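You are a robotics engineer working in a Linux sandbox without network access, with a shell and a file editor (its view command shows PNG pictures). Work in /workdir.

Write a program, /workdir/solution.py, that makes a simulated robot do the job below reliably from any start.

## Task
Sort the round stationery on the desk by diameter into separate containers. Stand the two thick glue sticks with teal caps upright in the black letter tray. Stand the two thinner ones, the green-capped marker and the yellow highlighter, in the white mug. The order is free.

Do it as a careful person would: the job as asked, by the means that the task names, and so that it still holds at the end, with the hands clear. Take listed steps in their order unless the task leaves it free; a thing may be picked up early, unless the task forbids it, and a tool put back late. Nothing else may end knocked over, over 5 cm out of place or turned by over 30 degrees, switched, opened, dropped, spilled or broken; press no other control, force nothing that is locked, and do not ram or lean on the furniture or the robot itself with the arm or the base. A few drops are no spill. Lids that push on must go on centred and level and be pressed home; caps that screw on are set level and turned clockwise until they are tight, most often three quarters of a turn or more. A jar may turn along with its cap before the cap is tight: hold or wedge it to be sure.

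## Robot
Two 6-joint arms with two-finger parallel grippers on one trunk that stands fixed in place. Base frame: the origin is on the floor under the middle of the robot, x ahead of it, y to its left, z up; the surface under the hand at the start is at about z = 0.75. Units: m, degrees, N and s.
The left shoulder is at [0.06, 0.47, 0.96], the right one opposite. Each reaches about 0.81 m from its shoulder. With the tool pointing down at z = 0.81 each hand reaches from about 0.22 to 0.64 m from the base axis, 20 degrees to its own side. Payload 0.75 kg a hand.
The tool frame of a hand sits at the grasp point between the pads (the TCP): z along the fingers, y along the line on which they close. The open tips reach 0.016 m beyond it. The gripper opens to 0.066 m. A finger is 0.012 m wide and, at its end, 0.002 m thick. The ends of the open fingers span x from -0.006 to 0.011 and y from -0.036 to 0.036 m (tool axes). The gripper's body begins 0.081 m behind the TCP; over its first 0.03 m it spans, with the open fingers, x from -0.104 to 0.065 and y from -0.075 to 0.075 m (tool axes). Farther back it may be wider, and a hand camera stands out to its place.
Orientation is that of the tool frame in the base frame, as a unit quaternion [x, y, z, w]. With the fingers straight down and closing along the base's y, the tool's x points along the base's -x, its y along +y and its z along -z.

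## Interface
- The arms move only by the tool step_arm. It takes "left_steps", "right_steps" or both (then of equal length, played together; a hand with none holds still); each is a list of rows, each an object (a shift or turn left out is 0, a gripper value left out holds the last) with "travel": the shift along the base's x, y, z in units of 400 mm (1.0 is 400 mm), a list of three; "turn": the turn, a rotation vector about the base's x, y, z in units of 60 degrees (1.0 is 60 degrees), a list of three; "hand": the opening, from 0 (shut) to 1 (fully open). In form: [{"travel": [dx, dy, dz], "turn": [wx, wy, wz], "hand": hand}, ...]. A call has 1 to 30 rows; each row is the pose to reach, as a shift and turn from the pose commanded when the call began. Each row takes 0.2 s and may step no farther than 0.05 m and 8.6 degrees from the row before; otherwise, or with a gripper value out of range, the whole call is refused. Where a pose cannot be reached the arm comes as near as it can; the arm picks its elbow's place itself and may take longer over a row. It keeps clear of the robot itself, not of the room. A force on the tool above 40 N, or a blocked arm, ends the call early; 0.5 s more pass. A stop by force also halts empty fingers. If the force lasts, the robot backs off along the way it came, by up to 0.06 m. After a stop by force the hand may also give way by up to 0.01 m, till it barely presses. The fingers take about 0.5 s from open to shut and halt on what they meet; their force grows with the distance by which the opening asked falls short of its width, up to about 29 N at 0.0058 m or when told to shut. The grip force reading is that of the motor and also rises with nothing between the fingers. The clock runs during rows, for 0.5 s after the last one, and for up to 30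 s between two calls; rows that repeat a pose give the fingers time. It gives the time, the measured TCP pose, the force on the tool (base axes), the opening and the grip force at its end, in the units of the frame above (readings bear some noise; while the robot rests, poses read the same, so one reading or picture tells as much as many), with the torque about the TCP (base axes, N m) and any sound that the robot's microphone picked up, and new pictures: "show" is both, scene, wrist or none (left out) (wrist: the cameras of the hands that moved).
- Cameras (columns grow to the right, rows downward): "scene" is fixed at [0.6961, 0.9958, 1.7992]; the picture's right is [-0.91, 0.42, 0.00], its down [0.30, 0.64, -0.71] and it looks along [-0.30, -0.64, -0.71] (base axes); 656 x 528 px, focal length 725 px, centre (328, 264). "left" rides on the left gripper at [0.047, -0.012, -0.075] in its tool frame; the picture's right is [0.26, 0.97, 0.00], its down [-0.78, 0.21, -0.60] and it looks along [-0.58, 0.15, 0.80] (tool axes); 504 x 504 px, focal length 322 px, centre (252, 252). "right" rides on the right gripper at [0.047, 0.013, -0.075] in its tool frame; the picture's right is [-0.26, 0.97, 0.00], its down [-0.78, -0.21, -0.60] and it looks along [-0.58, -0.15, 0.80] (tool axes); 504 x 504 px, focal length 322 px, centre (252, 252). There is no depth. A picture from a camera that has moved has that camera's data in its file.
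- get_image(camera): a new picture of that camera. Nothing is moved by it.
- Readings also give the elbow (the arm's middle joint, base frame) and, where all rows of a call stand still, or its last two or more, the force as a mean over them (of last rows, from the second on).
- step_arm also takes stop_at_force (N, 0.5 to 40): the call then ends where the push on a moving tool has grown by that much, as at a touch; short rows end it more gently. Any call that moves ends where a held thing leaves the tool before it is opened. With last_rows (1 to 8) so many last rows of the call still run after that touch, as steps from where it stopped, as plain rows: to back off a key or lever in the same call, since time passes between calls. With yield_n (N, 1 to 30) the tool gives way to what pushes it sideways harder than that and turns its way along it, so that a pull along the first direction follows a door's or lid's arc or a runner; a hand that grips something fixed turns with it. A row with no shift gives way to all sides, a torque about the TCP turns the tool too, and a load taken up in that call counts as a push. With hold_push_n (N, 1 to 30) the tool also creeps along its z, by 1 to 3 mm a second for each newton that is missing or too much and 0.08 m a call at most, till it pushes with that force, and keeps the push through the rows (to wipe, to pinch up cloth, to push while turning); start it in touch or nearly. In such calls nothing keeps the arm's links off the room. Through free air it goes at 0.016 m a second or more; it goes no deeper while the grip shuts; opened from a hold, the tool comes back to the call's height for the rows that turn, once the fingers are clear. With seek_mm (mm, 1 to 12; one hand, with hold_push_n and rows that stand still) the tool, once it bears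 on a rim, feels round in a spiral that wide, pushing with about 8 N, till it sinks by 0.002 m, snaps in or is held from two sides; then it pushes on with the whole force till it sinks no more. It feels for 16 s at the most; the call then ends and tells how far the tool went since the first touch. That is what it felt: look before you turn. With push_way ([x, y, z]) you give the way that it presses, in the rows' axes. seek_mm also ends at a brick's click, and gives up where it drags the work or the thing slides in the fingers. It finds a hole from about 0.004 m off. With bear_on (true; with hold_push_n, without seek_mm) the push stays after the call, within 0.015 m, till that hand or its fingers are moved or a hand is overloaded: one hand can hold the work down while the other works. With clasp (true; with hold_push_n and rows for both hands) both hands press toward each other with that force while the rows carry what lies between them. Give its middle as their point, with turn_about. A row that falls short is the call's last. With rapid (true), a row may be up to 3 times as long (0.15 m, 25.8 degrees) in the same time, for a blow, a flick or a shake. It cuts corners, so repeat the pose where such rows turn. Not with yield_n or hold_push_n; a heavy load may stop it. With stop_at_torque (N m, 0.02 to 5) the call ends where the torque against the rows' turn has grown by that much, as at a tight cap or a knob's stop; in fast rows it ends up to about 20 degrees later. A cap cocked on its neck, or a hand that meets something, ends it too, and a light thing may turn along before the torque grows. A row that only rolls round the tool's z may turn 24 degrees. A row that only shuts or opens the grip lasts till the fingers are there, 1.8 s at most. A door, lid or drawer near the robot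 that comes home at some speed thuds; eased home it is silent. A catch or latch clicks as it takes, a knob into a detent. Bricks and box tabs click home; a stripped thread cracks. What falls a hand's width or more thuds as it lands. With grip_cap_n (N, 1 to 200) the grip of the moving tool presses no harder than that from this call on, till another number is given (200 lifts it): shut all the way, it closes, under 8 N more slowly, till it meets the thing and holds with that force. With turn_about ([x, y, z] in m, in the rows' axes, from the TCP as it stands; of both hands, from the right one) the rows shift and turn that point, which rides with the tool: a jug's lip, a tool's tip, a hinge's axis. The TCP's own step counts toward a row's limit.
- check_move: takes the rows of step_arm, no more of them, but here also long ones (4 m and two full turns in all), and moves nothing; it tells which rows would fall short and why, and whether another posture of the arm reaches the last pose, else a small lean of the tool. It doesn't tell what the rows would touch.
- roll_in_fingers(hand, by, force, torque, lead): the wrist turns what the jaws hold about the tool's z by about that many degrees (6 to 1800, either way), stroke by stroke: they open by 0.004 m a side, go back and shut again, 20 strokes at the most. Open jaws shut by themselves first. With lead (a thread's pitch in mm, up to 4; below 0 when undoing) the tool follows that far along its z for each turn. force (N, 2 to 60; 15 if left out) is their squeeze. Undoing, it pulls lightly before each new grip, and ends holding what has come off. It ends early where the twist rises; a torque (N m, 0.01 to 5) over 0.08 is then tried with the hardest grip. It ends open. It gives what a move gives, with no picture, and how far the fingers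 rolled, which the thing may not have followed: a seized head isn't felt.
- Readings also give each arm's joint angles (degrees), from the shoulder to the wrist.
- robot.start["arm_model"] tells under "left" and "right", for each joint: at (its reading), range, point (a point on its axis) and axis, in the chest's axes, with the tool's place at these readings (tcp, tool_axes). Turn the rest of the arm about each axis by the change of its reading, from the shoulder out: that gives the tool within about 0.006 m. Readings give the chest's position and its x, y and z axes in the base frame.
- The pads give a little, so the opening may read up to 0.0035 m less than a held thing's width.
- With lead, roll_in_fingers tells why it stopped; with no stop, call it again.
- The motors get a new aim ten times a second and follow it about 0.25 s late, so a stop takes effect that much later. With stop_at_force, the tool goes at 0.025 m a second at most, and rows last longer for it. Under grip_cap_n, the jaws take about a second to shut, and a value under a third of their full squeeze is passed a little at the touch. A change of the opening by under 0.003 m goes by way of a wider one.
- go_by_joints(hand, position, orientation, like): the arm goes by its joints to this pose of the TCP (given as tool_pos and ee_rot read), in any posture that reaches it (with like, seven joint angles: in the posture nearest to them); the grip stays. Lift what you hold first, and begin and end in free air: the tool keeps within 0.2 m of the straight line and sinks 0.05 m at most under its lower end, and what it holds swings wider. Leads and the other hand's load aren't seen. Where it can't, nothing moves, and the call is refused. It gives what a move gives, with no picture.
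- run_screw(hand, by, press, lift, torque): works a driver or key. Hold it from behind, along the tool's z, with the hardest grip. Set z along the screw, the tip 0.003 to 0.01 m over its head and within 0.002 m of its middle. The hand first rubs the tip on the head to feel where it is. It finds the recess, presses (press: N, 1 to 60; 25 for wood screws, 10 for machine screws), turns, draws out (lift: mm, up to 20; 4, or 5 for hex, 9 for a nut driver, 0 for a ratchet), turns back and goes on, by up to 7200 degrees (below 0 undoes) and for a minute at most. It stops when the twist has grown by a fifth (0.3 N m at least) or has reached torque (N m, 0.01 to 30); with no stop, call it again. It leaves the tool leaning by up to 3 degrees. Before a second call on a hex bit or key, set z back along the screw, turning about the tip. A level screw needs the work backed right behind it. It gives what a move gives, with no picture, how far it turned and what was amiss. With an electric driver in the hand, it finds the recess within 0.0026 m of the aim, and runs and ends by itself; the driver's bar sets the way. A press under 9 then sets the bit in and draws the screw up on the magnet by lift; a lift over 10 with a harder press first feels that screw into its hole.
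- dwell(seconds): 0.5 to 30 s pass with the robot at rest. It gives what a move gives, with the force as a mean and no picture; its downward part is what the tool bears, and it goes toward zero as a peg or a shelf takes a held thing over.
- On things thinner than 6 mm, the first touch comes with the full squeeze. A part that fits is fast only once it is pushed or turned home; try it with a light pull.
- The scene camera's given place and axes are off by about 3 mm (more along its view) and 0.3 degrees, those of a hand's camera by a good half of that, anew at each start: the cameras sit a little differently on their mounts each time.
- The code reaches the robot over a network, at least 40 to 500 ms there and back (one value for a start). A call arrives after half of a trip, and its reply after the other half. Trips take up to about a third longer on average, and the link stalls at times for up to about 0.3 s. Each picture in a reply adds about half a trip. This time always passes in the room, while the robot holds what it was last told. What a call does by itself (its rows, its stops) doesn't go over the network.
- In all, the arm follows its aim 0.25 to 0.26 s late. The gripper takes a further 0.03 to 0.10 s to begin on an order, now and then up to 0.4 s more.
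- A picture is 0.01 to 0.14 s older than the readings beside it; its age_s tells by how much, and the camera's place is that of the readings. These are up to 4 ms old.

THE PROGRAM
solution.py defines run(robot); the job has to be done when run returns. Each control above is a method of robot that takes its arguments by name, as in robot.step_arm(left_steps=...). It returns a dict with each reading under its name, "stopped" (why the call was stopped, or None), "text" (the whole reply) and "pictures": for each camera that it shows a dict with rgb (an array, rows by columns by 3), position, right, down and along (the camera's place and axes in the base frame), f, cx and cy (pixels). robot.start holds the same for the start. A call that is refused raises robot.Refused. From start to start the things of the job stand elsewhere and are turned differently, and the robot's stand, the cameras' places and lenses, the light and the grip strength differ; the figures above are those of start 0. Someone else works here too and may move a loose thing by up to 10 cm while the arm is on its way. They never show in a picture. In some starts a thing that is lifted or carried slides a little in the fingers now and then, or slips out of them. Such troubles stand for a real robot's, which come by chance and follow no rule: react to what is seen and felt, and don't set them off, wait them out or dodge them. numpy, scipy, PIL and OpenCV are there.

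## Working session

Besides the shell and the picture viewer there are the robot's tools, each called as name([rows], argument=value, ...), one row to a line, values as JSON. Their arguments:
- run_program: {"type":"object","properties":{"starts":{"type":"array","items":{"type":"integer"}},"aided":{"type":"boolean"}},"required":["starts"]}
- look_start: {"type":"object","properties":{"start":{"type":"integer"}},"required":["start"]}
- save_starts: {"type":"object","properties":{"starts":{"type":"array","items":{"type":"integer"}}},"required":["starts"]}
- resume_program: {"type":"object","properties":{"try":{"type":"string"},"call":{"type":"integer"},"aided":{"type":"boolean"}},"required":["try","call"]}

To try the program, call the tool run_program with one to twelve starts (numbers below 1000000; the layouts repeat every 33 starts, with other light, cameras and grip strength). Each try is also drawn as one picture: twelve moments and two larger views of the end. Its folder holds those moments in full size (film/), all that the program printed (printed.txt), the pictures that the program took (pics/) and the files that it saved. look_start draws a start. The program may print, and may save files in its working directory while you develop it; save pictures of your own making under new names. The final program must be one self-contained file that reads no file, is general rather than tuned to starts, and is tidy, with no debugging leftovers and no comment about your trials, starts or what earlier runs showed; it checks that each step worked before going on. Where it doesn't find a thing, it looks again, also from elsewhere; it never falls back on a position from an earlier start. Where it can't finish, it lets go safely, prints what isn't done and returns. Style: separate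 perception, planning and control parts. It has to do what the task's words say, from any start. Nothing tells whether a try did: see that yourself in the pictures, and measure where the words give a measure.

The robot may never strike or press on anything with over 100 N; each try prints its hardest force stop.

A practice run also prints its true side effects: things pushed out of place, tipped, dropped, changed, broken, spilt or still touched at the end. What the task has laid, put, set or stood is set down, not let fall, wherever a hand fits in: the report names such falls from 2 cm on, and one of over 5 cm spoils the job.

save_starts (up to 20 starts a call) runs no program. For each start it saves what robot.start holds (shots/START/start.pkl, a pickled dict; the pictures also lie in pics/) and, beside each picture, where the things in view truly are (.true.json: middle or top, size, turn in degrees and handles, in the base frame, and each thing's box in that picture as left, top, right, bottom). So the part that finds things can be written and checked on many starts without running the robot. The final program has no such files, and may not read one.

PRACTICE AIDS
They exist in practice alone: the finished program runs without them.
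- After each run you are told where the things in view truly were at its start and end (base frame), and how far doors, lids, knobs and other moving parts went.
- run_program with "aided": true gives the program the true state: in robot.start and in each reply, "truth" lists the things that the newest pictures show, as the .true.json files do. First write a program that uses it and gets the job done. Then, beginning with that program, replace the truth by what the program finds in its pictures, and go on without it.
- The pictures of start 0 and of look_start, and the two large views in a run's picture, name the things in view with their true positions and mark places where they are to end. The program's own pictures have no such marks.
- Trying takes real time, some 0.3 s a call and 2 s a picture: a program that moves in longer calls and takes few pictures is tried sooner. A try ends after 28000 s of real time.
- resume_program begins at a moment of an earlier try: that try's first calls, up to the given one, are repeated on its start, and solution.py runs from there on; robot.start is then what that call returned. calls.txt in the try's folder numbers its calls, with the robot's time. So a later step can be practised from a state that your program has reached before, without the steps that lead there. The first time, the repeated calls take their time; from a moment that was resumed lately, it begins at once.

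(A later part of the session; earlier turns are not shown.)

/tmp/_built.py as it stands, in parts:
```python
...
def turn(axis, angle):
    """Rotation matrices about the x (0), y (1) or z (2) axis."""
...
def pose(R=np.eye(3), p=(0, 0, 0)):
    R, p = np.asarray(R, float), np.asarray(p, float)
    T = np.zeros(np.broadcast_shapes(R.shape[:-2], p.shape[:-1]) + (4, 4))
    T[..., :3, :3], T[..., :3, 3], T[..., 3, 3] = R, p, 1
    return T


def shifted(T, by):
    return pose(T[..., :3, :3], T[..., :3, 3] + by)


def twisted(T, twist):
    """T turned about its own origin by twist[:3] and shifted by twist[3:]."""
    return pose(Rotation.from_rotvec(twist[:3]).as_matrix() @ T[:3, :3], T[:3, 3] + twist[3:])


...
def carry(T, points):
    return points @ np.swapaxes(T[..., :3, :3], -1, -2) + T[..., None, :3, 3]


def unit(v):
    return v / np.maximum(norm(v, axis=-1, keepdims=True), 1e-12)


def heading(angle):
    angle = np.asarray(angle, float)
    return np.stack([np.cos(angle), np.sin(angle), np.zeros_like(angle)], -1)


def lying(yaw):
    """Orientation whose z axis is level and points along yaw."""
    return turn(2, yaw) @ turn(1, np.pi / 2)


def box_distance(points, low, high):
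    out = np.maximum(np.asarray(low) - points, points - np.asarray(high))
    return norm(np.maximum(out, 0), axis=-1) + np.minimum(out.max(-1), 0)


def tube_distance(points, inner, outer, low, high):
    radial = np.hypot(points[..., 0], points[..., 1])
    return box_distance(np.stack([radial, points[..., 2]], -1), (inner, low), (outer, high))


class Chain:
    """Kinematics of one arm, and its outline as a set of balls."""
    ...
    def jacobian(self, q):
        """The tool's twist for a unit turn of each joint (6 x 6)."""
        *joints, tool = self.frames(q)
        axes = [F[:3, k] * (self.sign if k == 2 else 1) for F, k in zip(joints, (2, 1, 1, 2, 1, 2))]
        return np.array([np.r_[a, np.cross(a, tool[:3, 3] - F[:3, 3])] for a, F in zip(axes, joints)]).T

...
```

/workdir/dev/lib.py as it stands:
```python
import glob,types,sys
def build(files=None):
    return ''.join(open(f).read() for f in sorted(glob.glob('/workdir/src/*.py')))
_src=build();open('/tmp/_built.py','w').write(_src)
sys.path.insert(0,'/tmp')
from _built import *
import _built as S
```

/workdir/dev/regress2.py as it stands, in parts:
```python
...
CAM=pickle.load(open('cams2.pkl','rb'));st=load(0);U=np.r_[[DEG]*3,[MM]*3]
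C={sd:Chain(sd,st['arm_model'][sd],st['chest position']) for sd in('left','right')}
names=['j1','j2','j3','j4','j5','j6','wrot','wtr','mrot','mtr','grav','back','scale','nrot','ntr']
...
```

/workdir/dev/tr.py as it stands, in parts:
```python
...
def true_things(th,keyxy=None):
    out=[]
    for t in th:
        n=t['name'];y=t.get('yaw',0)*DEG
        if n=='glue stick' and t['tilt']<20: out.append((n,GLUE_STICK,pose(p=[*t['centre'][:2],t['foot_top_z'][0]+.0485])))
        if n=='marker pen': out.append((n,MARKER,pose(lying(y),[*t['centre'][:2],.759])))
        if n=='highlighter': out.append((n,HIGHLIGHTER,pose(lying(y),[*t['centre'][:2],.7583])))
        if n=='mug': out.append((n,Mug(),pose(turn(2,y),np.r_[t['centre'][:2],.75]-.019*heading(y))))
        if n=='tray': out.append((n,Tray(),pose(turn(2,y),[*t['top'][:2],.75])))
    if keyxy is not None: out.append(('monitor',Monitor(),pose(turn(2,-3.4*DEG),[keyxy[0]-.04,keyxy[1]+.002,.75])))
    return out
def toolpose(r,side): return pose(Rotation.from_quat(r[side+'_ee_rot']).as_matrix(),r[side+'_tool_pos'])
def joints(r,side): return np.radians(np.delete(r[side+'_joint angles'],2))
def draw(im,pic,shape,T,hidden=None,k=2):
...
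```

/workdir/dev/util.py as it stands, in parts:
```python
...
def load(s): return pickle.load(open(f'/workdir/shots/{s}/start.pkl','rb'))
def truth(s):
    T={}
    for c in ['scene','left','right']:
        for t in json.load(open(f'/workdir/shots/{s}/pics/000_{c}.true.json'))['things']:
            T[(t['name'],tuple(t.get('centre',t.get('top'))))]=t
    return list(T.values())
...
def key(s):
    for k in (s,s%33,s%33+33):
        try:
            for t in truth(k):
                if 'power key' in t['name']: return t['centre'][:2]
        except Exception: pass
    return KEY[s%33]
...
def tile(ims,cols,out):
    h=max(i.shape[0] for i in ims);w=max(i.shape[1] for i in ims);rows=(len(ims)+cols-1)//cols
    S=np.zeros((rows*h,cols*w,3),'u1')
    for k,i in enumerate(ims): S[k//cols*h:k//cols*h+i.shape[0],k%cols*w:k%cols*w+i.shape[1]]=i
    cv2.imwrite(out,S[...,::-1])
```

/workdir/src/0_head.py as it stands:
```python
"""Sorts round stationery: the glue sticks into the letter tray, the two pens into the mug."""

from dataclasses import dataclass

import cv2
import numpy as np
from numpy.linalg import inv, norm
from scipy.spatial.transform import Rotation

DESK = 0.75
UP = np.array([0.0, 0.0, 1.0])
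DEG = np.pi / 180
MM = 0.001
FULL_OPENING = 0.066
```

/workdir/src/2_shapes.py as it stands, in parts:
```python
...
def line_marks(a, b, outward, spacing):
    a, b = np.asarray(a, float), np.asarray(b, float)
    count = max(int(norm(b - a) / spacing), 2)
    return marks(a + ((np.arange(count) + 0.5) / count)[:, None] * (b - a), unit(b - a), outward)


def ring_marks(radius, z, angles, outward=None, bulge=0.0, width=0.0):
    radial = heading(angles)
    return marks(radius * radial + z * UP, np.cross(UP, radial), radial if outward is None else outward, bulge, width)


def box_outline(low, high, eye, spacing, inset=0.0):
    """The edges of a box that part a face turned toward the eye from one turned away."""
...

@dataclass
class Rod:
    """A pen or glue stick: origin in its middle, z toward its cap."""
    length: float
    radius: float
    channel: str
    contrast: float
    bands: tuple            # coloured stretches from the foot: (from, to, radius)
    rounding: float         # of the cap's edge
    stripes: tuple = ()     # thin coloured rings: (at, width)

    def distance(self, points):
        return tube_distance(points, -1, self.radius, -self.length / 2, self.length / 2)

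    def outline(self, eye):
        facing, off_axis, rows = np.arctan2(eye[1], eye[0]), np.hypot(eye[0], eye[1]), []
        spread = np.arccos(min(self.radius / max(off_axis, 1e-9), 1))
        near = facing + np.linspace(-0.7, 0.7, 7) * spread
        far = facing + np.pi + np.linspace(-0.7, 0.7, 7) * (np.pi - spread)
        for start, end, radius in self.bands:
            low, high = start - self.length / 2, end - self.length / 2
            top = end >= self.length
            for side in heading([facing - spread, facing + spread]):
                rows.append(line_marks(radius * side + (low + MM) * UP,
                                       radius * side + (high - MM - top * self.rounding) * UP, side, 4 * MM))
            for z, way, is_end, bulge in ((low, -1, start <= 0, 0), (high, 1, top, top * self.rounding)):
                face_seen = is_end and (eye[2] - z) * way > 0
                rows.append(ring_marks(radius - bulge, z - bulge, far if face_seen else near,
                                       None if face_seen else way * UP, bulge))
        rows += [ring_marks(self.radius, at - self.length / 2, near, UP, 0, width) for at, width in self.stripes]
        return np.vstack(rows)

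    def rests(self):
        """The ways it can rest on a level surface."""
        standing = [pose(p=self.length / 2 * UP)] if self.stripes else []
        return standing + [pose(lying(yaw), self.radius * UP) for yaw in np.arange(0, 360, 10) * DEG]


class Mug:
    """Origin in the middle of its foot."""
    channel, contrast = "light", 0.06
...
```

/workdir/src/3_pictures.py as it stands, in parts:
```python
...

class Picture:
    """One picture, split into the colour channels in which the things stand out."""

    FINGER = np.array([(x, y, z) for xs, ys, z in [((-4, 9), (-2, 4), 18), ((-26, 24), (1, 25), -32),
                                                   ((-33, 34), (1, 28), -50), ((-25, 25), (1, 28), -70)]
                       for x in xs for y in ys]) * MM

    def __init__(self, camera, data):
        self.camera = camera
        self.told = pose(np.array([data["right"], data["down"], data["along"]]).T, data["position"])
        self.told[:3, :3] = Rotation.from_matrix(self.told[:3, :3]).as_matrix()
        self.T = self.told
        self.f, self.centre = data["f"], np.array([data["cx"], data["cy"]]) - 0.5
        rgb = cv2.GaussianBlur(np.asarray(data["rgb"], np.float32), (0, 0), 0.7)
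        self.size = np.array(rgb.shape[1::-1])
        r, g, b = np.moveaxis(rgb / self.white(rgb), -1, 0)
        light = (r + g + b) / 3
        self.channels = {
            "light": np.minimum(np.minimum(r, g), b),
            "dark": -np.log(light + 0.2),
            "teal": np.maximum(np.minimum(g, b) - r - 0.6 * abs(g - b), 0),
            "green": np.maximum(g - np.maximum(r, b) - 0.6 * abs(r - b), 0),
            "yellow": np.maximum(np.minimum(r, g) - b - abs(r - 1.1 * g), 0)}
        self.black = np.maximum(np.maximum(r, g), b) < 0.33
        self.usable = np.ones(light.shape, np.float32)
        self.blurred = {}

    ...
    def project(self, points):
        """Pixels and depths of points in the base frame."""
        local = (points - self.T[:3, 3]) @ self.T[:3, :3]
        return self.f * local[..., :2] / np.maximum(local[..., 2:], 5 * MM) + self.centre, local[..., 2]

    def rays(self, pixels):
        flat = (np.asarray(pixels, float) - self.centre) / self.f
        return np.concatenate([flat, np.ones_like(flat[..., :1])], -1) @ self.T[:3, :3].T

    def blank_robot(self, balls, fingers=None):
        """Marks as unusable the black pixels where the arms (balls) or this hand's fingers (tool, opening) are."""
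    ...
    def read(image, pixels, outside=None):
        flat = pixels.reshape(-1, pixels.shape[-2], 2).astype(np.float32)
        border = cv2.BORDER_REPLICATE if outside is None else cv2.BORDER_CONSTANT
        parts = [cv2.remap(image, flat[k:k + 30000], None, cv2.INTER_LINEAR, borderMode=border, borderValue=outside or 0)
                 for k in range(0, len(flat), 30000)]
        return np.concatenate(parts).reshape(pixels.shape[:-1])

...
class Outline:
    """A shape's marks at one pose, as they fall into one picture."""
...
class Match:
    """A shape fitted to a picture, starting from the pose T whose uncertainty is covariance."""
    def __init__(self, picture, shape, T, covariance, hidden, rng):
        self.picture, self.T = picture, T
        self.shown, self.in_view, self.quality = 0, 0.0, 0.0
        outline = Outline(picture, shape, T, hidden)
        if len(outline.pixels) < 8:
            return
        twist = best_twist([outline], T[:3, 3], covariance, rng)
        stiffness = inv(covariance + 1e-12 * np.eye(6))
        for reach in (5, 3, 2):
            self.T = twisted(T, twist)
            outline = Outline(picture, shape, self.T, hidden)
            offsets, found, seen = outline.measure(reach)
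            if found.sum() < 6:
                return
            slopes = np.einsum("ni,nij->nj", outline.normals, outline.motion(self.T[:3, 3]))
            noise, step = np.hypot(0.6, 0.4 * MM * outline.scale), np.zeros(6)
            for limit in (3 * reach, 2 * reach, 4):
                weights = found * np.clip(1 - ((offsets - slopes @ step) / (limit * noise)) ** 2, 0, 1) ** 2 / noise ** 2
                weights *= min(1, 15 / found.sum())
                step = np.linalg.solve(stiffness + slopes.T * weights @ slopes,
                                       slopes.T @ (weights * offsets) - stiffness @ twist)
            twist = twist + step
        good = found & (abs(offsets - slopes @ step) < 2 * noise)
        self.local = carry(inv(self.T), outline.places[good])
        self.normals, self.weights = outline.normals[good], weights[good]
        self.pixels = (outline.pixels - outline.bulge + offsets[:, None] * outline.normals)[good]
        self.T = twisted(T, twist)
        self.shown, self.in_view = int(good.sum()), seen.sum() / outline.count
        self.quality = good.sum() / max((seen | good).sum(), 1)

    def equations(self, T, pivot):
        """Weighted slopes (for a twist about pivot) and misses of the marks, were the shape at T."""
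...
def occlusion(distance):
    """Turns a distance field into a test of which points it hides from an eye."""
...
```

```bash
cd /workdir; python3 - <<'E'
s=open('src/2_shapes.py').read()
head=s[:s.index('@dataclass')]
body='''@dataclass
class Rod:
    """A pen or glue stick: origin in its middle, z toward its cap."""
    length: float
    radius: float
    channel: str
    contrast: float
    bands: tuple            # coloured stretches from the foot: (from, to, radius)
    rounding: float         # of the cap's edge
    stripes: tuple = ()     # thin coloured rings: (at, width)
    slack, clean, is_round = 0.4 * MM, 0.86, True

    def distance(self, points):
        return tube_distance(points, -1, self.radius, -self.length / 2, self.length / 2)

    def outline(self, eye):
        facing, off_axis, rows = np.arctan2(eye[1], eye[0]), np.hypot(eye[0], eye[1]), []
        spread = np.arccos(min(self.radius / max(off_axis, 1e-9), 1))
        near = facing + np.linspace(-0.7, 0.7, 7) * spread
        far = facing + np.pi + np.linspace(-0.7, 0.7, 7) * (np.pi - spread)
        for start, end, radius in self.bands:
            low, high = start - self.length / 2, end - self.length / 2
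            top = end >= self.length
            for side in heading([facing - spread, facing + spread]):
                rows.append(line_marks(radius * side + (low + MM) * UP,
                                       radius * side + (high - MM - top * self.rounding) * UP, side, 4 * MM))
            for z, way, is_end, bulge in ((low, -1, start <= 0, 0), (high, 1, top, top * self.rounding)):
                face_seen = is_end and (eye[2] - z) * way > 0
                rows.append(ring_marks(radius - bulge, z - bulge, far if face_seen else near,
                                       None if face_seen else way * UP, bulge))
        rows += [ring_marks(self.radius, at - self.length / 2, near, UP, 0, width) for at, width in self.stripes]
        return np.vstack(rows)

    def rests(self):
        """The ways it can rest on a level surface."""
        standing = [pose(p=self.length / 2 * UP)] if self.stripes else []
        return standing + [pose(lying(yaw), self.radius * UP) for yaw in np.arange(0, 360, 10) * DEG]

    def balls(self):
        """Middles and radii of balls that fill it from end to end."""
        z = np.linspace(-1, 1, 12) * (self.length / 2 - self.radius)
        return z[:, None] * UP, np.full(12, self.radius)


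class Mug:
    """Origin in the middle of its foot. The handle may be at any of the yaws that pictures have not ruled out."""
    channel, contrast, slack, clean, is_round = "light", 0.06, 0.4 * MM, 0.75, True
    radius, inner, height, floor = 0.0395, 0.035, 0.0955, 0.010
    YAWS = np.arange(0, 360, 5) * DEG
    HANDLE = np.array([(47, 81), (52, 82), (57, 81), (61, 79), (65, 76), (68, 71), (71, 65), (72, 58), (72, 52),
                       (71, 46), (69, 40), (66, 35), (62, 30), (58, 25), (54, 22), (50, 19), (46, 17)]) * MM

    def __init__(self):
        self.weigh_handle(np.zeros(len(self.YAWS)))

    def weigh_handle(self, evidence):
        self.evidence = evidence
        possible = self.YAWS[evidence > evidence.max() - 8]
        self.to_handle = np.arccos(np.cos(self.YAWS[:, None] - possible).max(1))

    def distance(self, points):
        radial, yaw = np.hypot(points[..., 0], points[..., 1]), np.arctan2(points[..., 1], points[..., 0])
        aside = np.interp(yaw, self.YAWS, self.to_handle, period=2 * np.pi)
        beside = np.stack([radial * np.cos(aside), radial * np.sin(aside), points[..., 2]], -1)
        return np.min([tube_distance(points, self.inner, self.radius, 0, self.height),
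                       tube_distance(points, -1, self.radius, 0, self.floor),
                       box_distance(beside, (0.05, 0, 0.025), (0.068, 0, 0.077)) - 0.010], 0)

    def outline(self, eye):
        return ring_marks(0.038, 0.0952, np.arange(0, 360, 7.5) * DEG, width=0.0035)

    def rests(self):
        return [pose()]

    def leans(self, rod):
        """Poses of a rod that stands in the mug and leans on its rim."""
        poses = []
        for yaw in np.arange(0, 360, 15) * DEG:
            for foot in np.array([-1, -0.3, 0.4]) * (self.inner - rod.radius):
                lean = np.arctan2(self.inner - rod.radius - foot, self.height - self.floor)
                R = turn(2, yaw) @ turn(1, lean)
                middle = foot * heading(yaw) + (self.floor + rod.radius * np.sin(lean)) * UP + R[:, 2] * rod.length / 2
                poses += [pose(R, middle), pose(R @ turn(1, np.pi), middle)]
        return poses


class Tray:
    """Origin under the middle of its floor; the long sides run along y."""
    channel, contrast, slack, clean, is_round = "dark", 0.6, 4 * MM, 0.55, False
    half, height, floor = np.array([0.1245, 0.1695]), 0.065, 0.004

    def distance(self, points):
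        rim = box_distance(points[..., :2], -self.half, self.half)
        flat = np.stack([rim, points[..., 2]], -1)
        return np.minimum(box_distance(flat, (-0.004, 0), (0.003, self.height)),
                          box_distance(flat, (-1, -0.01), (0, 0)))

    def outline(self, eye):
        return box_outline(np.r_[-self.half, 0], np.r_[self.half, self.height], eye, 0.012, 0.015)

    def rests(self):
        return [pose(turn(2, yaw)) for yaw in np.arange(0, 180, 5) * DEG]


class Monitor:
    """Origin on the desk under the screen's near edge; x runs along the screen, y is the way it faces."""
    channel, contrast, slack, clean, is_round = "dark", 0.6, 4 * MM, 0.55, False
    panel = (0.002, -0.015, 0.109), (0.53, -0.002, 0.407)
    behind = [((0.10, -0.10, 0), (0.42, 0, 0.40)), ((0.13, -0.15, 0), (0.42, 0.11, 0.04)),
              ((0.13, -0.42, 0), (0.75, -0.10, 0.55))]

    def distance(self, points):
        return np.min([box_distance(points, *box) for box in [self.panel] + self.behind], 0)

    def outline(self, eye):
        rows = box_outline(*self.panel, eye, 0.01, 0.004)
        return rows[rows[:, 0] < 0.2]

    def rests(self):
        return [pose(turn(2, yaw)) for yaw in np.arange(-12, 13, 4) * DEG]


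GLUE_STICK = Rod(0.097, 0.012, "teal", 0.15, ((0.0598, 0.097, 0.0117),), 0.0022, ((0.018, 0.003),))
MARKER = Rod(0.135, 0.009, "green", 0.12, ((0.0, 0.0071, 0.0079), (0.0885, 0.135, 0.0083)), 0.0033)
HIGHLIGHTER = Rod(0.122, 0.0083, "yellow", 0.25, ((0.0086, 0.0769, 0.0076), (0.0804, 0.122, 0.0081)), 0.003)
'''
open('src/2_shapes.py','w').write(head+body)
s=open('src/3_pictures.py').read()
s=s.replace('''    def __init__(self, camera, data):
        self.camera = camera
        self.told = pose(np.array([data["right"], data["down"], data["along"]]).T, data["position"])
        self.told[:3, :3] = Rotation.from_matrix(self.told[:3, :3]).as_matrix()
        self.T = self.told
''','''    def __init__(self, camera, data):
        self.camera = camera
        self.T = self.told = told_pose(data)
''')
s=s.replace('''class Picture:''','''def told_pose(data):
    axes = np.array([data["right"], data["down"], data["along"]]).T
    return pose(Rotation.from_matrix(axes).as_matrix(), data["position"])


class Picture:''')
s=s.replace("0.4 * MM * outline.scale","shape.slack * outline.scale")
s=s.replace('''        self.shown, self.in_view, self.quality = 0, 0.0, 0.0
        outline = Outline(picture, shape, T, hidden)
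        if len(outline.pixels) < 8:
            return
''','''        self.shown = self.missed = self.share = 0
        outline = Outline(picture, shape, T, hidden)
        if len(outline.pixels) < 8:
            return
''')
s=s.replace('''            if found.sum() < 6:
                return
''','''            if found.sum() < 6:
                self.missed = int(seen.sum())
                return
''')
s=s.replace('''        self.shown, self.in_view = int(good.sum()), seen.sum() / outline.count
        self.quality = good.sum() / max((seen | good).sum(), 1)
''','''        self.shown, self.missed = int(good.sum()), int((seen & ~good).sum())
        self.share = self.shown / outline.count

    @property
    def quality(self):
        return self.shown / max(self.shown + self.missed, 1)
''')
open('src/3_pictures.py','w').write(s)
E
cat > /tmp/hd.py <<'E'
import sys; sys.path.insert(0,'/workdir/dev')
from tr import *
CAM=pickle.load(open('dev/cams2.pkl','rb'));ims=[]
LG={s:pickle.load(open(f'runs/004_start{s}/log.pkl','rb')) for s in(1,4,9)}
for c in CAM:
    L=LG[c['s']];r=L[c['i']][3];pic=Picture(c['sd'],r['pictures'][c['sd']]);pic.T=c['camT']
    T=[t[2] for t in true_things(L[0][3]['truth']) if t[0]=='mug'][0]
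    u,d=pic.project(carry(T,np.array([[.04,0,.05]]))[0])
    if d>.1 and (abs(u-252)<190).all() and u[1]<300 and c['n']>1:
        w=int(.09*pic.f/d);im=cv2.getRectSubPix(r['pictures'][c['sd']]['rgb'],(2*w,2*w),tuple(map(float,u)));ims.append(cv2.resize(im,(200,200),interpolation=cv2.INTER_CUBIC))
ims=ims[::max(1,len(ims)//14)][:14]
for s in range(0,28,2):
    st=load(s);pic=Picture('scene',st['pictures']['scene']);T=[t[2] for t in true_things(truth(s)) if t[0]=='mug']
    if not T: continue
    u,d=pic.project(carry(T[0],np.array([[.02,0,.05]]))[0]);w=int(.09*pic.f/d);im=cv2.getRectSubPix(st['pictures']['scene']['rgb'],(2*w,2*w),tuple(map(float,u)));ims.append(cv2.resize(im,(200,200),interpolation=cv2.INTER_CUBIC))
tile(ims,7,'dev/a.png')
E
python3 /tmp/hd.py
```

```text
(no output)
```

View /workdir/dev/a.png

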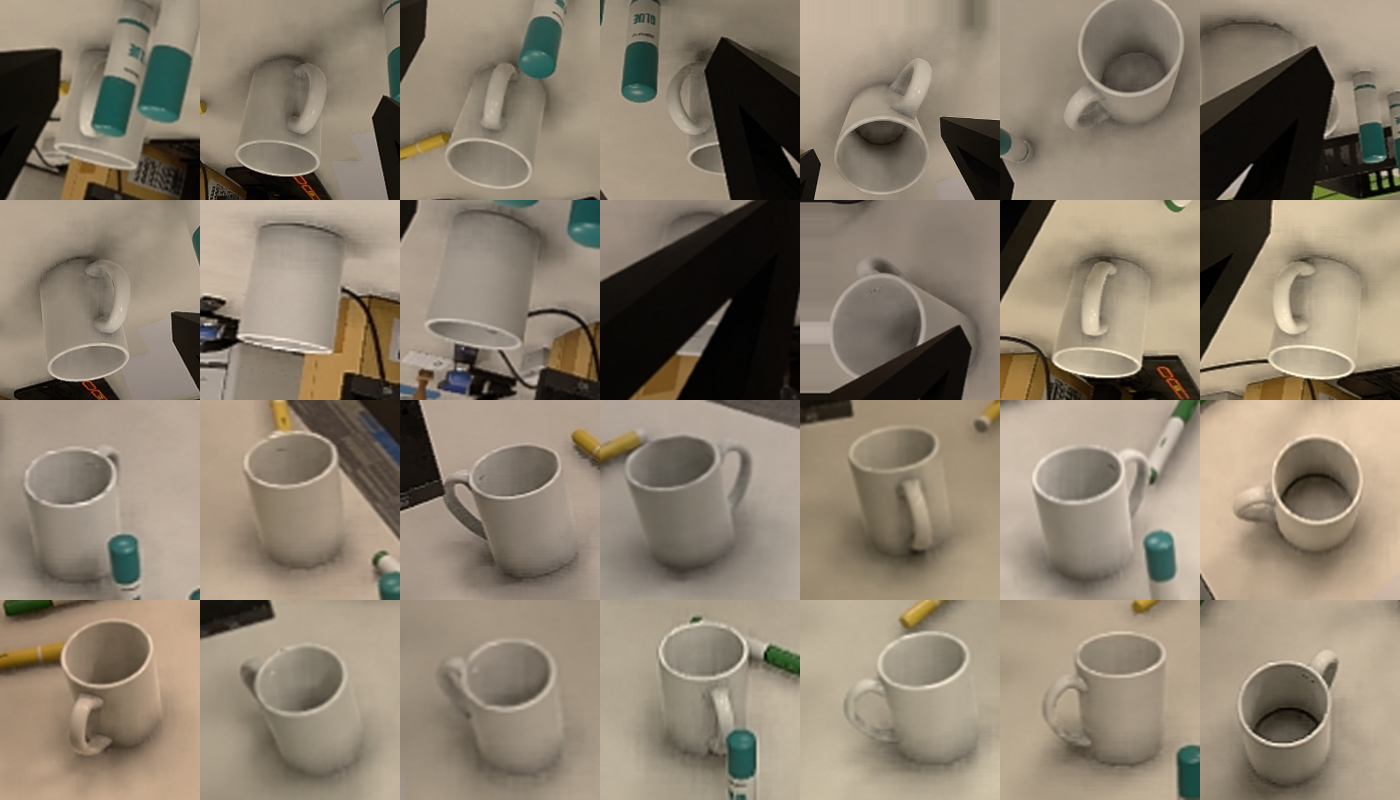

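```bash
cd /workdir; cat >> src/3_pictures.py <<'E'


def handle_evidence(picture, mug, T, hidden):
    """For each yaw: how well a handle there fits the picture. Smooth pixels speak against it."""
    eye, radial = picture.T[:3, 3], heading(mug.YAWS)[:, None]
    places = T[:3, 3] + radial * mug.HANDLE[:, :1] + UP * mug.HANDLE[:, 1:]
    tangents = unit(np.gradient(places, axis=1))
    across, sideways = unit(np.cross(tangents, places - eye)), np.cross(UP, radial)
    half = np.hypot(0.0065 * np.sum(across * sideways, -1), 0.0043 * np.sum(across * np.cross(tangents, sideways), -1))
    pixels, depths = picture.project(places)
    seen = (depths > 0.05) & (picture.read(picture.usable, pixels, outside=0) > 0.99)
    seen[seen] = ~hidden(places[seen], eye)
    edges = []
    for way in (1, -1):
        side = picture.project(places + way * half[..., None] * across)[0]
        normals = unit(side - pixels)
        levels = picture.read(picture.channels["light"], side + np.arange(-2, 3)[:, None, None, None] * normals)
        edges.append(abs(levels[2:] - levels[:-2]).max(0))
    return np.sum(seen * (np.tanh(np.sqrt(edges[0] * edges[1]) / 0.04) - 0.5), 1)


def colour_spots(picture, shape):
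    """The middles (pixels) of the patches that have this rod's colour."""
    mask = (picture.channels[shape.channel] > 0.55 * shape.contrast).astype(np.uint8)
    _, _, stats, middles = cv2.connectedComponentsWithStats(mask)
    return middles[1:][stats[1:, cv2.CC_STAT_AREA] >= 15], stats[1:, cv2.CC_STAT_AREA][stats[1:, cv2.CC_STAT_AREA] >= 15]


def sweep(picture, shape, anchors, half, step, count):
    """The few poses that show best when each anchor pose is shifted over a level grid."""
    steps = np.arange(-half, half + step / 2, step)
    shifts = np.stack(np.meshgrid(steps, steps, [0.0]), -1).reshape(-1, 3)
    found = []
    for T in anchors:
        outline = Outline(picture, shape, T)
        if len(outline.pixels) >= 8:
            pixels = picture.project(outline.places + shifts[:, None])[0] + outline.bulge
            scores = outline.score(pixels, int(np.clip(0.35 * step * np.median(outline.scale), 0, 6)))
            found.append((scores.max() / outline.count, shifted(T, shifts[scores.argmax()])))
    best = []
    for score, T in sorted(found, key=lambda entry: -entry[0]):
        if score > 0.05 and len(best) < count and all(
                norm(T[:3, 3] - B[:3, 3]) > 0.025 or T[:3, 2] @ B[:3, 2] < 0.9 for B in best):
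            best.append(T)
    return best
E
cat > src/4_world.py <<'E'


# ---------------------------------------------------------------- perception: where everything is

def about(origin, pivot):
    """Matrix that restates a twist about origin as one about pivot."""
    A = np.eye(6)
    A[3:, :3] = np.cross(np.eye(3), pivot - origin).T
    return A


class Frame:
    """A pose to be estimated: in the base frame, or in the tool frame of the hand that carries it."""

    def __init__(self, slot, T=None, hand=None):
        self.slot, self.T, self.hand = slice(slot, slot + 6), T, hand


class Thing(Frame):
    def __init__(self, slot, name, shape):
        super().__init__(slot)
        self.name, self.shape = name, shape
        self.finding = 0        # counts how often it has been found anew
        self.witnesses = ()     # the cameras that confirmed it at the last look
        self.eyes = {}          # for each camera: from where its picture was last used


class Belief:
    """Kalman filter over the arms' joint offsets, the cameras' mounts and the poses of the things."""

    ARM_ERROR = np.r_[np.array([1.0, 0.3, 0.3, 2.8, 2.0, 2.8]) * DEG, [3.5 * MM] * 3]
    ARM_DRIFT = np.r_[np.array([0.05, 0.05, 0.05, 0.15, 0.15, 0.15]) * DEG, [0.5 * MM] * 3]
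    HAND_CAMERA, SCENE_CAMERA = np.repeat([0.2 * DEG, 1.5 * MM], 3), np.repeat([0.35 * DEG, 4 * MM], 3)

    def __init__(self, start, shapes):
        self.chains = {side: Chain(side, start["arm_model"][side], start["chest position"]) for side in SIDES}
        self.joints, self.told, self.openings = {}, {}, {}
        self.arm_slots = {"left": slice(0, 9), "right": slice(9, 18)}
        self.arm_errors = np.zeros(18)
        self.things = [Thing(36 + 6 * k, name, shape) for k, (name, shape) in enumerate(shapes)]
        self.P = np.diag(np.r_[self.ARM_ERROR, self.ARM_ERROR, self.HAND_CAMERA, self.HAND_CAMERA,
                               self.SCENE_CAMERA, np.zeros(6 * len(shapes))] ** 2)
        self.read(start)
        self.cameras = {side: Frame(18 + 6 * k, inv(self.told[side]) @ told_pose(start["pictures"][side]), side)
                        for k, side in enumerate(SIDES)}
        self.cameras["scene"] = Frame(30, told_pose(start["pictures"]["scene"]))
        self.frames = list(self.cameras.values()) + self.things

    def read(self, reply):
        """Takes in the readings. An arm's errors drift a little as it moves."""
        for side, slot in self.arm_slots.items():
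            joints = np.radians(np.delete(reply[side + "_joint angles"], 2))
            self.P[slot, slot] += np.diag(self.ARM_DRIFT ** 2) * abs(joints - self.joints.get(side, joints)).max()
            self.joints[side], self.openings[side] = joints, reply[side + "_width"]
            self.told[side] = pose(Rotation.from_quat(reply[side + "_ee_rot"]).as_matrix(), reply[side + "_tool_pos"])

    def offsets(self, side):
        return self.arm_errors[self.arm_slots[side]][:6]

    def shift(self, side):
        return self.arm_errors[self.arm_slots[side]][6:]

    def posture(self, side):
        return self.joints[side] + self.offsets(side)

    def tool(self, side):
        """The tool's true pose."""
        true, read = self.chains[side].tool([self.posture(side), self.joints[side]])
        return shifted(true, self.shift(side)) @ inv(read) @ self.told[side]

    def where(self, frame):
        return self.tool(frame.hand) @ frame.T if frame.hand else frame.T

    def slopes(self, frame, pivot):
        """The frame's twist about pivot for a unit change of each state."""
        J, tool = np.zeros((6, len(self.P))), np.eye(4)
        if frame.hand:
            tool = self.tool(frame.hand)
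            joints = self.chains[frame.hand].jacobian(self.posture(frame.hand))
            J[:, self.arm_slots[frame.hand]] = np.hstack([about(tool[:3, 3], pivot) @ joints, np.eye(6)[:, 3:]])
        J[:, frame.slot] = about((tool @ frame.T)[:3, 3], pivot) @ np.kron(np.eye(2), tool[:3, :3])
        return J

    def seen_by(self, camera, thing):
        """Slopes of the thing's pose, as that camera sees it."""
        pivot = self.where(thing)[:3, 3]
        return self.slopes(thing, pivot) - self.slopes(self.cameras[camera], pivot)

    def aim(self, picture):
        picture.T = self.where(self.cameras[picture.camera])

    def place(self, thing, T, spread, hand=None):
        """Starts a thing afresh at T, uncertain by spread (tilt, yaw, sideways, height)."""
        tilt, yaw, sideways, height = spread
        free = np.eye(6)
        free[:3, :3] -= thing.shape.is_round * np.outer(T[:3, 2], T[:3, 2])
        self.P[thing.slot], self.P[:, thing.slot] = 0, 0
        self.P[thing.slot, thing.slot] = free @ np.diag([tilt, tilt, yaw, sideways, sideways, height]) ** 2 @ free
        thing.T, thing.hand, thing.eyes = T, hand, {}

    def fuse(self, picture, thing, match):
        total = np.zeros(len(self.P))
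        for _ in range(3):
            T = self.where(thing)
            slopes, misses = match.equations(T, T[:3, 3])
            basis, slopes = np.linalg.qr(slopes)
            A = slopes @ self.seen_by(picture.camera, thing)
            gain = self.P @ A.T @ inv(A @ self.P @ A.T + np.eye(len(A)))
            step = gain @ (basis.T @ misses + A @ total) - total
            total += step
            self.arm_errors = self.arm_errors + step[:18]
            for frame in self.frames:
                if frame.T is not None:
                    frame.T = twisted(frame.T, step[frame.slot])
            self.aim(picture)
        self.P = self.P - gain @ A @ self.P
        self.P = (self.P + self.P.T) / 2

    def save(self):
        return self.P.copy(), self.arm_errors, [dict(vars(frame)) for frame in self.frames]

    def restore(self, saved):
        self.P, self.arm_errors = saved[0].copy(), saved[1]
        for frame, fields in zip(self.frames, saved[2]):
            vars(frame).update(fields)

    def distance(self, points, without=()):
        """Distance from points to the nearest known thing."""
        gaps = [thing.shape.distance(carry(inv(self.where(thing)), points))
                for thing in self.things if thing.T is not None and thing not in without]
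        return np.min(gaps, 0) if gaps else np.ones(points.shape[:-1])

    def arm_balls(self, side):
        middles, radii = self.chains[side].balls(self.posture(side), self.openings[side])
        return middles + self.shift(side), radii


class World(Belief):
    """Keeps the belief in line with the pictures, and finds things anew that are not where they were."""

    AREA = np.array([[0.17, -0.62], [0.80, 0.68]])
    RESTING = 0.3 * DEG, 6 * DEG, 8 * MM, 0.4 * MM
    LOOSE = 9 * DEG, 9 * DEG, 7 * MM, 6 * MM
    GRIPPED = 1.5 * DEG, 2 * DEG, 2 * MM, 2 * MM

    def __init__(self, start):
        super().__init__(start, [("mug", Mug()), ("marker", MARKER), ("highlighter", HIGHLIGHTER),
                                 ("first glue stick", GLUE_STICK), ("second glue stick", GLUE_STICK),
                                 ("letter tray", Tray()), ("monitor", Monitor())])
        self.mug, self.marker, self.highlighter, *self.sticks, self.tray, self.monitor = self.things
        self.rng = np.random.default_rng(0)
        self.handle_finding = 0

    def observe(self, reply):
        self.read(reply)
        pictures = [Picture(camera, reply["pictures"][camera]) for camera in ("scene", *SIDES) if camera in reply["pictures"]]
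        for picture in pictures:
            self.aim(picture)
            side = picture.camera
            picture.blank_robot([self.arm_balls(other) for other in SIDES if other != side],
                                (self.told[side], self.openings[side]) if side in SIDES else None)
        for thing in self.things:
            self.revise(thing, pictures)
        self.weigh_handle(pictures)

    def hiding(self, thing):
        others = [(other.shape, inv(self.where(other))) for other in self.things if other is not thing and other.T is not None]
        return occlusion(lambda points: np.min([np.ones(len(points))] + [s.distance(carry(T, points)) for s, T in others], 0))

    def follow(self, thing, pictures):
        """Fits the thing to each picture where it is believed to be, and takes in the good fits."""
        matches, hidden = [], self.hiding(thing)
        thing.witnesses = ()
        for picture in pictures:
            self.aim(picture)
            T, J = self.where(thing), self.seen_by(picture.camera, thing)
            floor = np.repeat([0.1 * DEG, 0.6 * thing.shape.slack + 0.3 * MM], 3)
            match = Match(picture, thing.shape, T, J @ self.P @ J.T + np.diag(floor ** 2), hidden, self.rng)
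            matches.append(match)
            if match.shown >= 12 and match.quality >= 0.8 * thing.shape.clean:
                thing.witnesses += (picture.camera,)
                eye = inv(T) @ picture.T[:, 3]
                if norm(eye - thing.eyes.get(picture.camera, 0)) > 0.01:
                    thing.eyes = {**thing.eyes, picture.camera: eye}
                    self.fuse(picture, thing, match)
        return matches

    def revise(self, thing, pictures):
        """Follows the thing; where the pictures are in doubt about it, weighs other places against this one."""
        def merit(matches):
            return sum(m.shown - thing.shape.clean * 2.5 * m.missed for m in matches)

        def is_clean(matches):
            shown, missed = sum(m.shown for m in matches), sum(m.missed for m in matches)
            return thing.witnesses and shown >= thing.shape.clean * (shown + missed)

        if thing is self.monitor and thing.T is not None:
            self.follow(thing, pictures)
            return
        if thing.hand:
            self.P[thing.slot, thing.slot] += np.diag([0, 0.5 * DEG, 0, 0.5 * MM, 0, 0.5 * MM]) ** 2
            thing.eyes = {}
        before, hand, to_beat = self.save(), thing.hand, 0
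        best = before
        if thing.T is not None:
            matches = self.follow(thing, pictures)
            if is_clean(matches):
                return
            if merit(matches) < -10 and not thing.witnesses and not hand:
                thing.T = None
            best, to_beat = self.save(), max(merit(matches), 0) + 5
        for picture in pictures:
            self.restore(before)
            self.aim(picture)
            for T, spread in self.guesses(thing, picture):
                self.restore(before)
                self.place(thing, T, spread, hand)
                matches = self.follow(thing, [picture])
                if not thing.witnesses or matches[0].share < 0.3:
                    continue
                matches += self.follow(thing, [other for other in pictures if other is not picture])
                thing.witnesses += (picture.camera,)
                if merit(matches) > to_beat and not self.is_twin(thing):
                    thing.finding += 1
                    best, to_beat = self.save(), merit(matches) + 2
                    if is_clean(matches) and len(thing.witnesses) > 1:
                        return
        self.restore(best)

    def is_twin(self, thing):
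        """Whether the thing's cap is where that of another of its kind is known to be."""
        def cap(one):
            return self.where(one) @ (0, 0, 0.03, 1)
        return any(norm(cap(other) - cap(thing)) < 0.018 for other in self.things
                   if other is not thing and other.shape is thing.shape and other.T is not None)

    def level(self, point):
        """Height of the surface under a point."""
        inside = self.tray.T is not None and np.all(abs(inv(self.tray.T) @ np.r_[point, 1])[:2] < self.tray.shape.half)
        return DESK + inside * self.tray.shape.floor

    def guesses(self, thing, picture):
        """Poses, with their uncertainty, at which the picture may show the thing."""
        shape = thing.shape
        if thing.hand:
            pitches = np.array([0, 20, -20, 45, -45]) * DEG if picture.camera == thing.hand else []
            return [(pose(turn(1, pitch)) @ thing.T, (8 * DEG, 8 * DEG, 10 * MM, 10 * MM)) for pitch in pitches]
        if not isinstance(shape, Rod):
            tiles = np.mgrid[0.275:0.8:0.15, -0.525:0.65:0.15, DESK:1:1].reshape(3, -1).T
            anchors = [shifted(rest, tile) for tile in tiles for rest in shape.rests()]
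            step = 0.005 if thing is self.mug else 0.0125
            return [(T, self.RESTING) for T in sweep(picture, shape, anchors, 0.075, step, 3)]
        anchors, eye = [], picture.T[:3, 3]
        for pixel, area in zip(*colour_spots(picture, shape)):
            ray = picture.rays(pixel)
            depth = (DESK + 0.04 - eye[2]) / min(ray[2], -1e-6)
            spot = eye + depth * ray
            if np.all((spot[:2] > self.AREA[0]) & (spot[:2] < self.AREA[1])) and 1e-4 < area * (depth / picture.f) ** 2 < 0.01:
                for rest in shape.rests():
                    for start, end, _ in shape.bands[-2:] if shape is not MARKER else shape.bands[-1:]:
                        band = rest[:3] @ (0, 0, (start + end - shape.length) / 2, 1) + self.level(spot) * UP
                        anchors.append(shifted(rest, eye + ray * (band[2] - eye[2]) / ray[2] - band + self.level(spot) * UP))
        resting = sweep(picture, shape, anchors, 0.018, 0.003, 5)
        leaning = [] if self.mug.T is None or not anchors else sweep(
            picture, shape, [self.mug.T @ T for T in self.mug.shape.leans(shape)], 0.003, 0.003, 3)
        return [(T, self.RESTING) for T in resting] + [(T, self.LOOSE) for T in leaning + resting[:2]]

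    def weigh_handle(self, pictures):
        mug = self.mug.shape
        evidence = mug.evidence * (self.handle_finding == self.mug.finding)
        self.handle_finding = self.mug.finding
        for picture in pictures:
            if picture.camera in self.mug.witnesses:
                self.aim(picture)
                wall = (self.mug.T, mug)
                evidence = evidence + handle_evidence(picture, mug, self.mug.T, occlusion(
                    lambda points: np.minimum(self.distance(points, [self.mug]),
                                              tube_distance(points - self.mug.T[:3, 3], -1, mug.radius, 0, mug.height))))
        mug.weigh_handle(evidence)
E
sed -i 's/^FULL_OPENING = 0.066/FULL_OPENING = 0.066\nSIDES = "left", "right"/' src/0_head.py
cat >> dev/tr.py <<'E'
NAMES={'mug':'mug','marker':'marker pen','highlighter':'highlighter','first glue stick':'glue stick','second glue stick':'glue stick','letter tray':'tray','monitor':'monitor'}
def errors(w,TH):
    out={}
    for t in w.things:
        c=[T for n,sh,T in TH if n==NAMES[t.name]]
        if t.T is None: out[t.name]=None;continue
        if not c: out[t.name]=(np.zeros(3),0);continue
        E=w.where(t);T=min(c,key=lambda T:norm(T[:3,3]-E[:3,3]))
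        a=np.degrees(np.arccos(np.clip(E[:3,2]@T[:3,2] if t.shape.is_round else abs(E[:3,0]@T[:3,0]),-1,1)))
        out[t.name]=((E[:3,3]-T[:3,3])/MM,a)
    return out
def short(w,TH):
    e=errors(w,TH)
    return ' '.join('%s:%s'%(t.name[:3],'-' if e[t.name] is None else '%.0f,%.0f,%.0f/%.0f%s#%d'%(*e[t.name][0],e[t.name][1],''.join(c[0].upper() for c in t.witnesses),t.finding)) for t in w.things)
E
cat > dev/t_start.py <<'E'
from tr import *
import time,sys
for s in map(int,sys.argv[1:]):
    st=load(s);t0=time.time();w=World(st);w.observe(st);TH=true_things(truth(s),key(s))
    hy=[np.degrees(np.arctan2(T[1,0],T[0,0])) for n,_,T in TH if n=='mug'];m=w.mug.shape
    print(s,short(w,TH),'h %d/%d'%((m.to_handle<.01).sum(),np.degrees(np.interp(hy[0]*DEG,m.YAWS,m.to_handle,period=2*np.pi))) if hy else '','%.1fs'%(time.time()-t0),flush=True)
E
cd dev; export OMP_NUM_THREADS=1 OPENBLAS_NUM_THREADS=1; python3 t_start.py 0 1 2 3
```

```text
0 mug:7,-7,0/0RS#1 mar:5,-7,-0/0LS#1 hig:10,-8,0/1RS#1 fir:7,-7,-0/0RS#1 sec:6,-6,-0/0LS#1 let:11,2,0/0SL#1 mon:11,-3,-0/3RS#1 h 20/0 4.6s
1 mug:-5,5,0/0RS#1 mar:-5,4,0/0RS#1 hig:-3,4,-0/0RS#1 fir:25,-1,-5/4L#1 sec:-4,4,-0/0S#1 let:35,4,0/0LS#1 mon:-2,5,-0/2RS#1 h 17/0 3.7s
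2 mug:-3,-18,-0/0RS#1 mar:-4,-15,-0/0LS#1 hig:-2,-20,0/0RS#1 fir:-2,-13,0/0LS#1 sec:-1,-18,-3/2SR#1 let:5,33,-0/1LS#1 mon:2,-16,-0/2RS#1 h 41/0 5.1s
3 mug:-0,-4,-0/0RS#1 mar:0,-5,0/1LRS#1 hig:2,-5,0/0RS#1 fir:4,-4,-3/1L#1 sec:- let:4,-1,0/0LS#1 mon:3,-2,-0/2RS#1 h 6/0 6.6s
```

```bash
cd /workdir/dev; export OMP_NUM_THREADS=1 OPENBLAS_NUM_THREADS=1; (python3 t_start.py $(seq 4 21) > /tmp/o1 &  python3 t_start.py $(seq 22 39) > /tmp/o2; wait); cat /tmp/o1 /tmp/o2
```

```text
4 mug:0,3,-0/0RS#1 mar:0,3,0/0LRS#1 hig:1,4,0/1RS#1 fir:-1,3,-0/1LS#1 sec:-2,3,-0/2LS#1 let:-5,36,-0/0LS#1 mon:1,5,-0/3RS#1 h 24/0 4.5s
5 mug:-7,-10,-0/0RS#1 mar:-8,-10,0/1LRS#1 hig:-7,-11,-0/0RS#1 fir:-4,-5,0/0LS#1 sec:-4,-8,-0/0LS#1 let:4,-6,-0/0LS#1 mon:-2,-7,-0/3RS#1 h 13/0 5.7s
6 mug:-6,-2,-0/0RS#1 mar:-6,-1,0/0LRS#1 hig:-3,-2,0/0RS#1 fir:-5,-0,-0/0LS#1 sec:-8,-2,-0/0S#1 let:-4,3,0/0LS#1 mon:1,1,-0/2RS#1 h 12/0 4.6s
7 mug:0,-1,-0/0LS#1 mar:0,-2,-0/0RS#1 hig:0,-2,0/0RS#1 fir:-12,12,3/23S#1 sec:- let:4,-2,-0/0LS#1 mon:-0,-0,0/0RS#1 h 8/0 5.3s
8 mug:-1,3,0/0RS#1 mar:-1,2,-1/1R#1 hig:-0,1,-0/1RS#1 fir:4,-2,-4/1L#1 sec:2,-2,-3/1L#1 let:1,-0,-0/1LS#1 mon:1,4,-0/3RS#1 h 6/0 5.8s
9 mug:-4,5,-0/0RS#1 mar:-3,3,0/0LRS#1 hig:-2,4,0/0RS#1 fir:-2,4,0/0LS#1 sec:-1,3,0/0L#1 let:2,5,-0/0SL#1 mon:0,6,-0/2RS#1 h 6/0 8.9s
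10 mug:6,1,0/0RS#1 mar:10,-1,-0/0RS#1 hig:11,0,0/2S#1 fir:6,0,-0/0S#1 sec:6,-0,-0/0S#1 let:6,-1,-0/1LS#1 mon:11,2,-0/1RS#1 h 8/0 4.8s
11 mug:3,-8,0/0RS#1 mar:3,-10,-0/0RS#1 hig:3,-10,0/0RS#1 fir:12,-103,-37/90S#1 sec:3,-9,-0/0S#1 let:5,-23,0/0LS#1 mon:5,-1,-0/5S#1 h 24/0 5.9s
12 mug:-1,-3,0/0LRS#1 mar:-0,-3,0/0RS#1 hig:-0,-4,-0/1RS#1 fir:-16,8,6/26S#1 sec:-1,-1,-2/1R#1 let:24,2,-0/1LS#1 mon:- h 7/0 6.5s
13 mug:-2,-5,0/0RS#1 mar:-1,-6,-0/1LRS#1 hig:-3,-9,0/1RS#1 fir:-1,-4,0/0LS#1 sec:-2,-4,-0/0LS#1 let:1,-2,0/0LS#1 mon:2,2,-0/5S#1 h 8/0 5.3s
14 mug:2,1,-0/0RS#1 mar:2,1,0/1RS#1 hig:1,-0,-0/1RS#1 fir:-0,2,-0/0LS#1 sec:7,7,-0/0L#1 let:6,6,0/1LS#1 mon:6,1,-0/12SR#1 h 10/0 5.7s
15 mug:0,2,-0/0LRS#1 mar:-0,3,0/1LRS#1 hig:1,3,0/1RS#1 fir:-0,2,-0/1LRS#1 sec:-1,3,-0/0L#1 let:4,5,0/0LS#1 mon:3,5,-0/2RS#1 h 20/0 4.2s
16 mug:3,-4,-0/0RS#1 mar:1,-5,0/0LRS#1 hig:3,-5,-0/0RS#1 fir:2,-4,-0/0S#1 sec:2,-1,-0/0L#1 let:1,0,0/0LS#1 mon:5,-3,-0/1RS#1 h 14/0 4.2s
17 mug:-3,-6,0/0RS#1 mar:0,-6,-0/2LRS#1 hig:-2,-6,-0/0RS#1 fir:-11,-108,-33/103S#1 sec:-2,-3,1/2SR#1 let:20,-3,-0/1LS#1 mon:0,-6,-0/2RS#1 h 6/0 5.7s
18 mug:4,1,0/0RS#1 mar:2,-1,0/1R#1 hig:5,0,-0/1RS#1 fir:2,-5,-7/2LS#1 sec:1,-6,-9/0SL#1 let:1,-2,0/0LS#1 mon:5,-1,-0/1RS#1 h 30/0 7.6s
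19 mug:-6,-2,-0/0RS#1 mar:-6,-1,-0/1LS#1 hig:-5,-2,0/0RS#1 fir:-4,-0,-0/0LS#1 sec:- let:-3,2,0/0LS#1 mon:-2,-2,0/2RS#1 h 1/1 4.4s
20 mug:-1,6,0/0RS#1 mar:1,3,-0/0RL#1 hig:2,5,0/0RS#1 fir:1,4,0/0LS#1 sec:0,3,-0/0LS#1 let:5,51,0/0LS#1 mon:3,3,-0/0RS#1 h 8/0 5.1s
21 mug:2,1,0/0RS#1 mar:1,-1,0/0LRS#1 hig:2,-1,-0/0SR#1 fir:1,1,-0/0LRS#1 sec:2,1,0/0LRS#1 let:2,2,-0/1LS#1 mon:5,1,-0/2RS#1 h 6/0 6.5s
22 mug:-6,-1,0/0RS#1 mar:-7,-2,-0/0LRS#1 hig:-7,-1,-0/0RS#1 fir:-8,-1,1/1LRS#1 sec:-8,-2,0/0LS#1 let:-5,1,0/0LS#1 mon:-6,0,0/5RS#1 h 20/0 5.2s
23 mug:-6,12,-0/0RS#1 mar:-6,11,0/0RS#1 hig:-4,11,0/0RS#1 fir:-5,13,-0/0LRS#1 sec:- let:-5,16,0/1LS#1 mon:-3,12,0/1RS#1 h 3/0 3.5s
24 mug:1,-1,0/0LRS#1 mar:1,-2,-0/1RS#1 hig:1,-3,0/0RS#1 fir:18,-31,-21/5SL#1 sec:3,-6,0/10S#1 let:2,-0,0/0S#1 mon:0,4,-0/3S#1 h 59/0 11.2s
25 mug:-2,-2,0/0RS#1 mar:-2,-2,-0/0RS#1 hig:-2,-3,0/0RS#1 fir:-2,0,-0/0LS#1 sec:-2,-0,-0/0S#1 let:-3,-61,-0/0LS#1 mon:0,-0,-0/3RS#1 h 7/0 4.7s
26 mug:-0,-1,0/0RS#1 mar:2,-1,-0/0RS#1 hig:1,-2,0/0RS#1 fir:1,-1,1/0RL#1 sec:-73,15,-40/81S#1 let:4,-33,0/0LS#1 mon:-47,-0,0/1RS#1 h 7/0 7.2s
27 mug:-0,-2,-0/0RS#1 mar:-2,-5,-0/1LRS#1 hig:- fir:-0,-5,0/0LRS#1 sec:2,-4,1/6SL#1 let:-1,-4,-0/1LS#1 mon:3,0,-0/1S#1 h 8/0 7.4s
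28 mug:4,1,0/0LS#1 mar:3,0,0/0RS#1 hig:3,0,-0/0RS#1 fir:3,2,1/2LRS#1 sec:3,1,0/0LRS#1 let:255,266,0/32S#1 mon:2,4,0/7S#1 h 42/0 11.5s
29 mug:-4,-0,0/0RS#1 mar:-3,0,-0/0RS#1 hig:6,2,-0/180RS#1 fir:-6,-3,-0/1L#1 sec:- let:-5,-1,-0/0LS#1 mon:-1,5,-0/2RS#1 h 20/0 4.4s
30 mug:-9,-1,0/0RS#1 mar:-12,-3,0/0RS#1 hig:-10,-4,0/2S#1 fir:-9,-1,-0/0LS#1 sec:-11,-3,-0/0L#1 let:-4,-3,0/0LS#1 mon:-9,-5,-0/0RS#1 h 36/0 4.8s
31 mug:-1,-3,0/0RS#1 mar:0,-3,0/1RS#1 hig:-0,-4,-0/0RS#1 fir:-0,-2,-0/0LRS#1 sec:2,-2,0/1LS#1 let:5,1,0/1LS#1 mon:3,-2,0/2RS#1 h 5/0 3.8s
32 mug:-2,-1,0/0RS#1 mar:-2,-4,-0/0RS#1 hig:-3,-3,0/0RS#1 fir:-3,-2,-0/0RL#1 sec:-62,-93,-35/100S#1 let:- mon:1,1,-0/1RS#1 h 16/0 6.8s
33 mug:-7,7,0/0RS#1 mar:-7,9,-0/1S#1 hig:-7,8,-0/0RS#1 fir:-6,8,-0/0SLR#1 sec:-6,7,-0/0L#1 let:- mon:-5,10,-0/2RS#1 h 18/0 10.9s
34 mug:-3,-5,-0/0RS#1 mar:-4,-6,0/0RS#1 hig:-1,-7,-0/1RS#1 fir:13,-8,-0/0L#1 sec:- let:13,-3,0/1SL#1 mon:-0,-4,-0/4RS#1 h 21/0 7.8s
35 mug:-7,-8,-0/0RS#1 mar:-8,-7,0/0LRS#1 hig:-7,-8,-0/0RS#1 fir:-7,-6,0/1LRS#1 sec:-7,-7,-0/0LS#1 let:1,40,0/0LS#1 mon:-4,-8,0/8RS#1 h 33/0 5.5s
36 mug:-1,-1,0/0RS#1 mar:-1,-3,0/1LRS#1 hig:2,-4,-0/1RS#1 fir:0,1,-0/0LS#1 sec:1,-0,-0/0LS#1 let:2,5,0/1LS#1 mon:4,2,-0/1S#1 h 7/0 6.0s
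37 mug:1,-1,0/0RS#1 mar:-0,1,0/1LRS#1 hig:0,-0,-0/0RS#1 fir:-0,0,-0/0LS#1 sec:0,-0,-0/0LS#1 let:2,3,0/0LS#1 mon:3,-2,-0/8RS#1 h 56/0 4.4s
38 mug:0,2,0/0RS#1 mar:-0,2,-0/0RS#1 hig:1,3,0/0RS#1 fir:1,4,-1/4LS#1 sec:- let:16,9,-0/0LS#1 mon:2,3,-0/1RS#1 h 4/0 4.8s
39 mug:2,-7,0/0RS#1 mar:3,-4,0/1RS#1 hig:2,-7,-0/0RS#1 fir:2,-4,-0/0S#1 sec:4,-4,-0/0S#1 let:5,40,-0/0LS#1 mon:- h 7/0 5.3s
```

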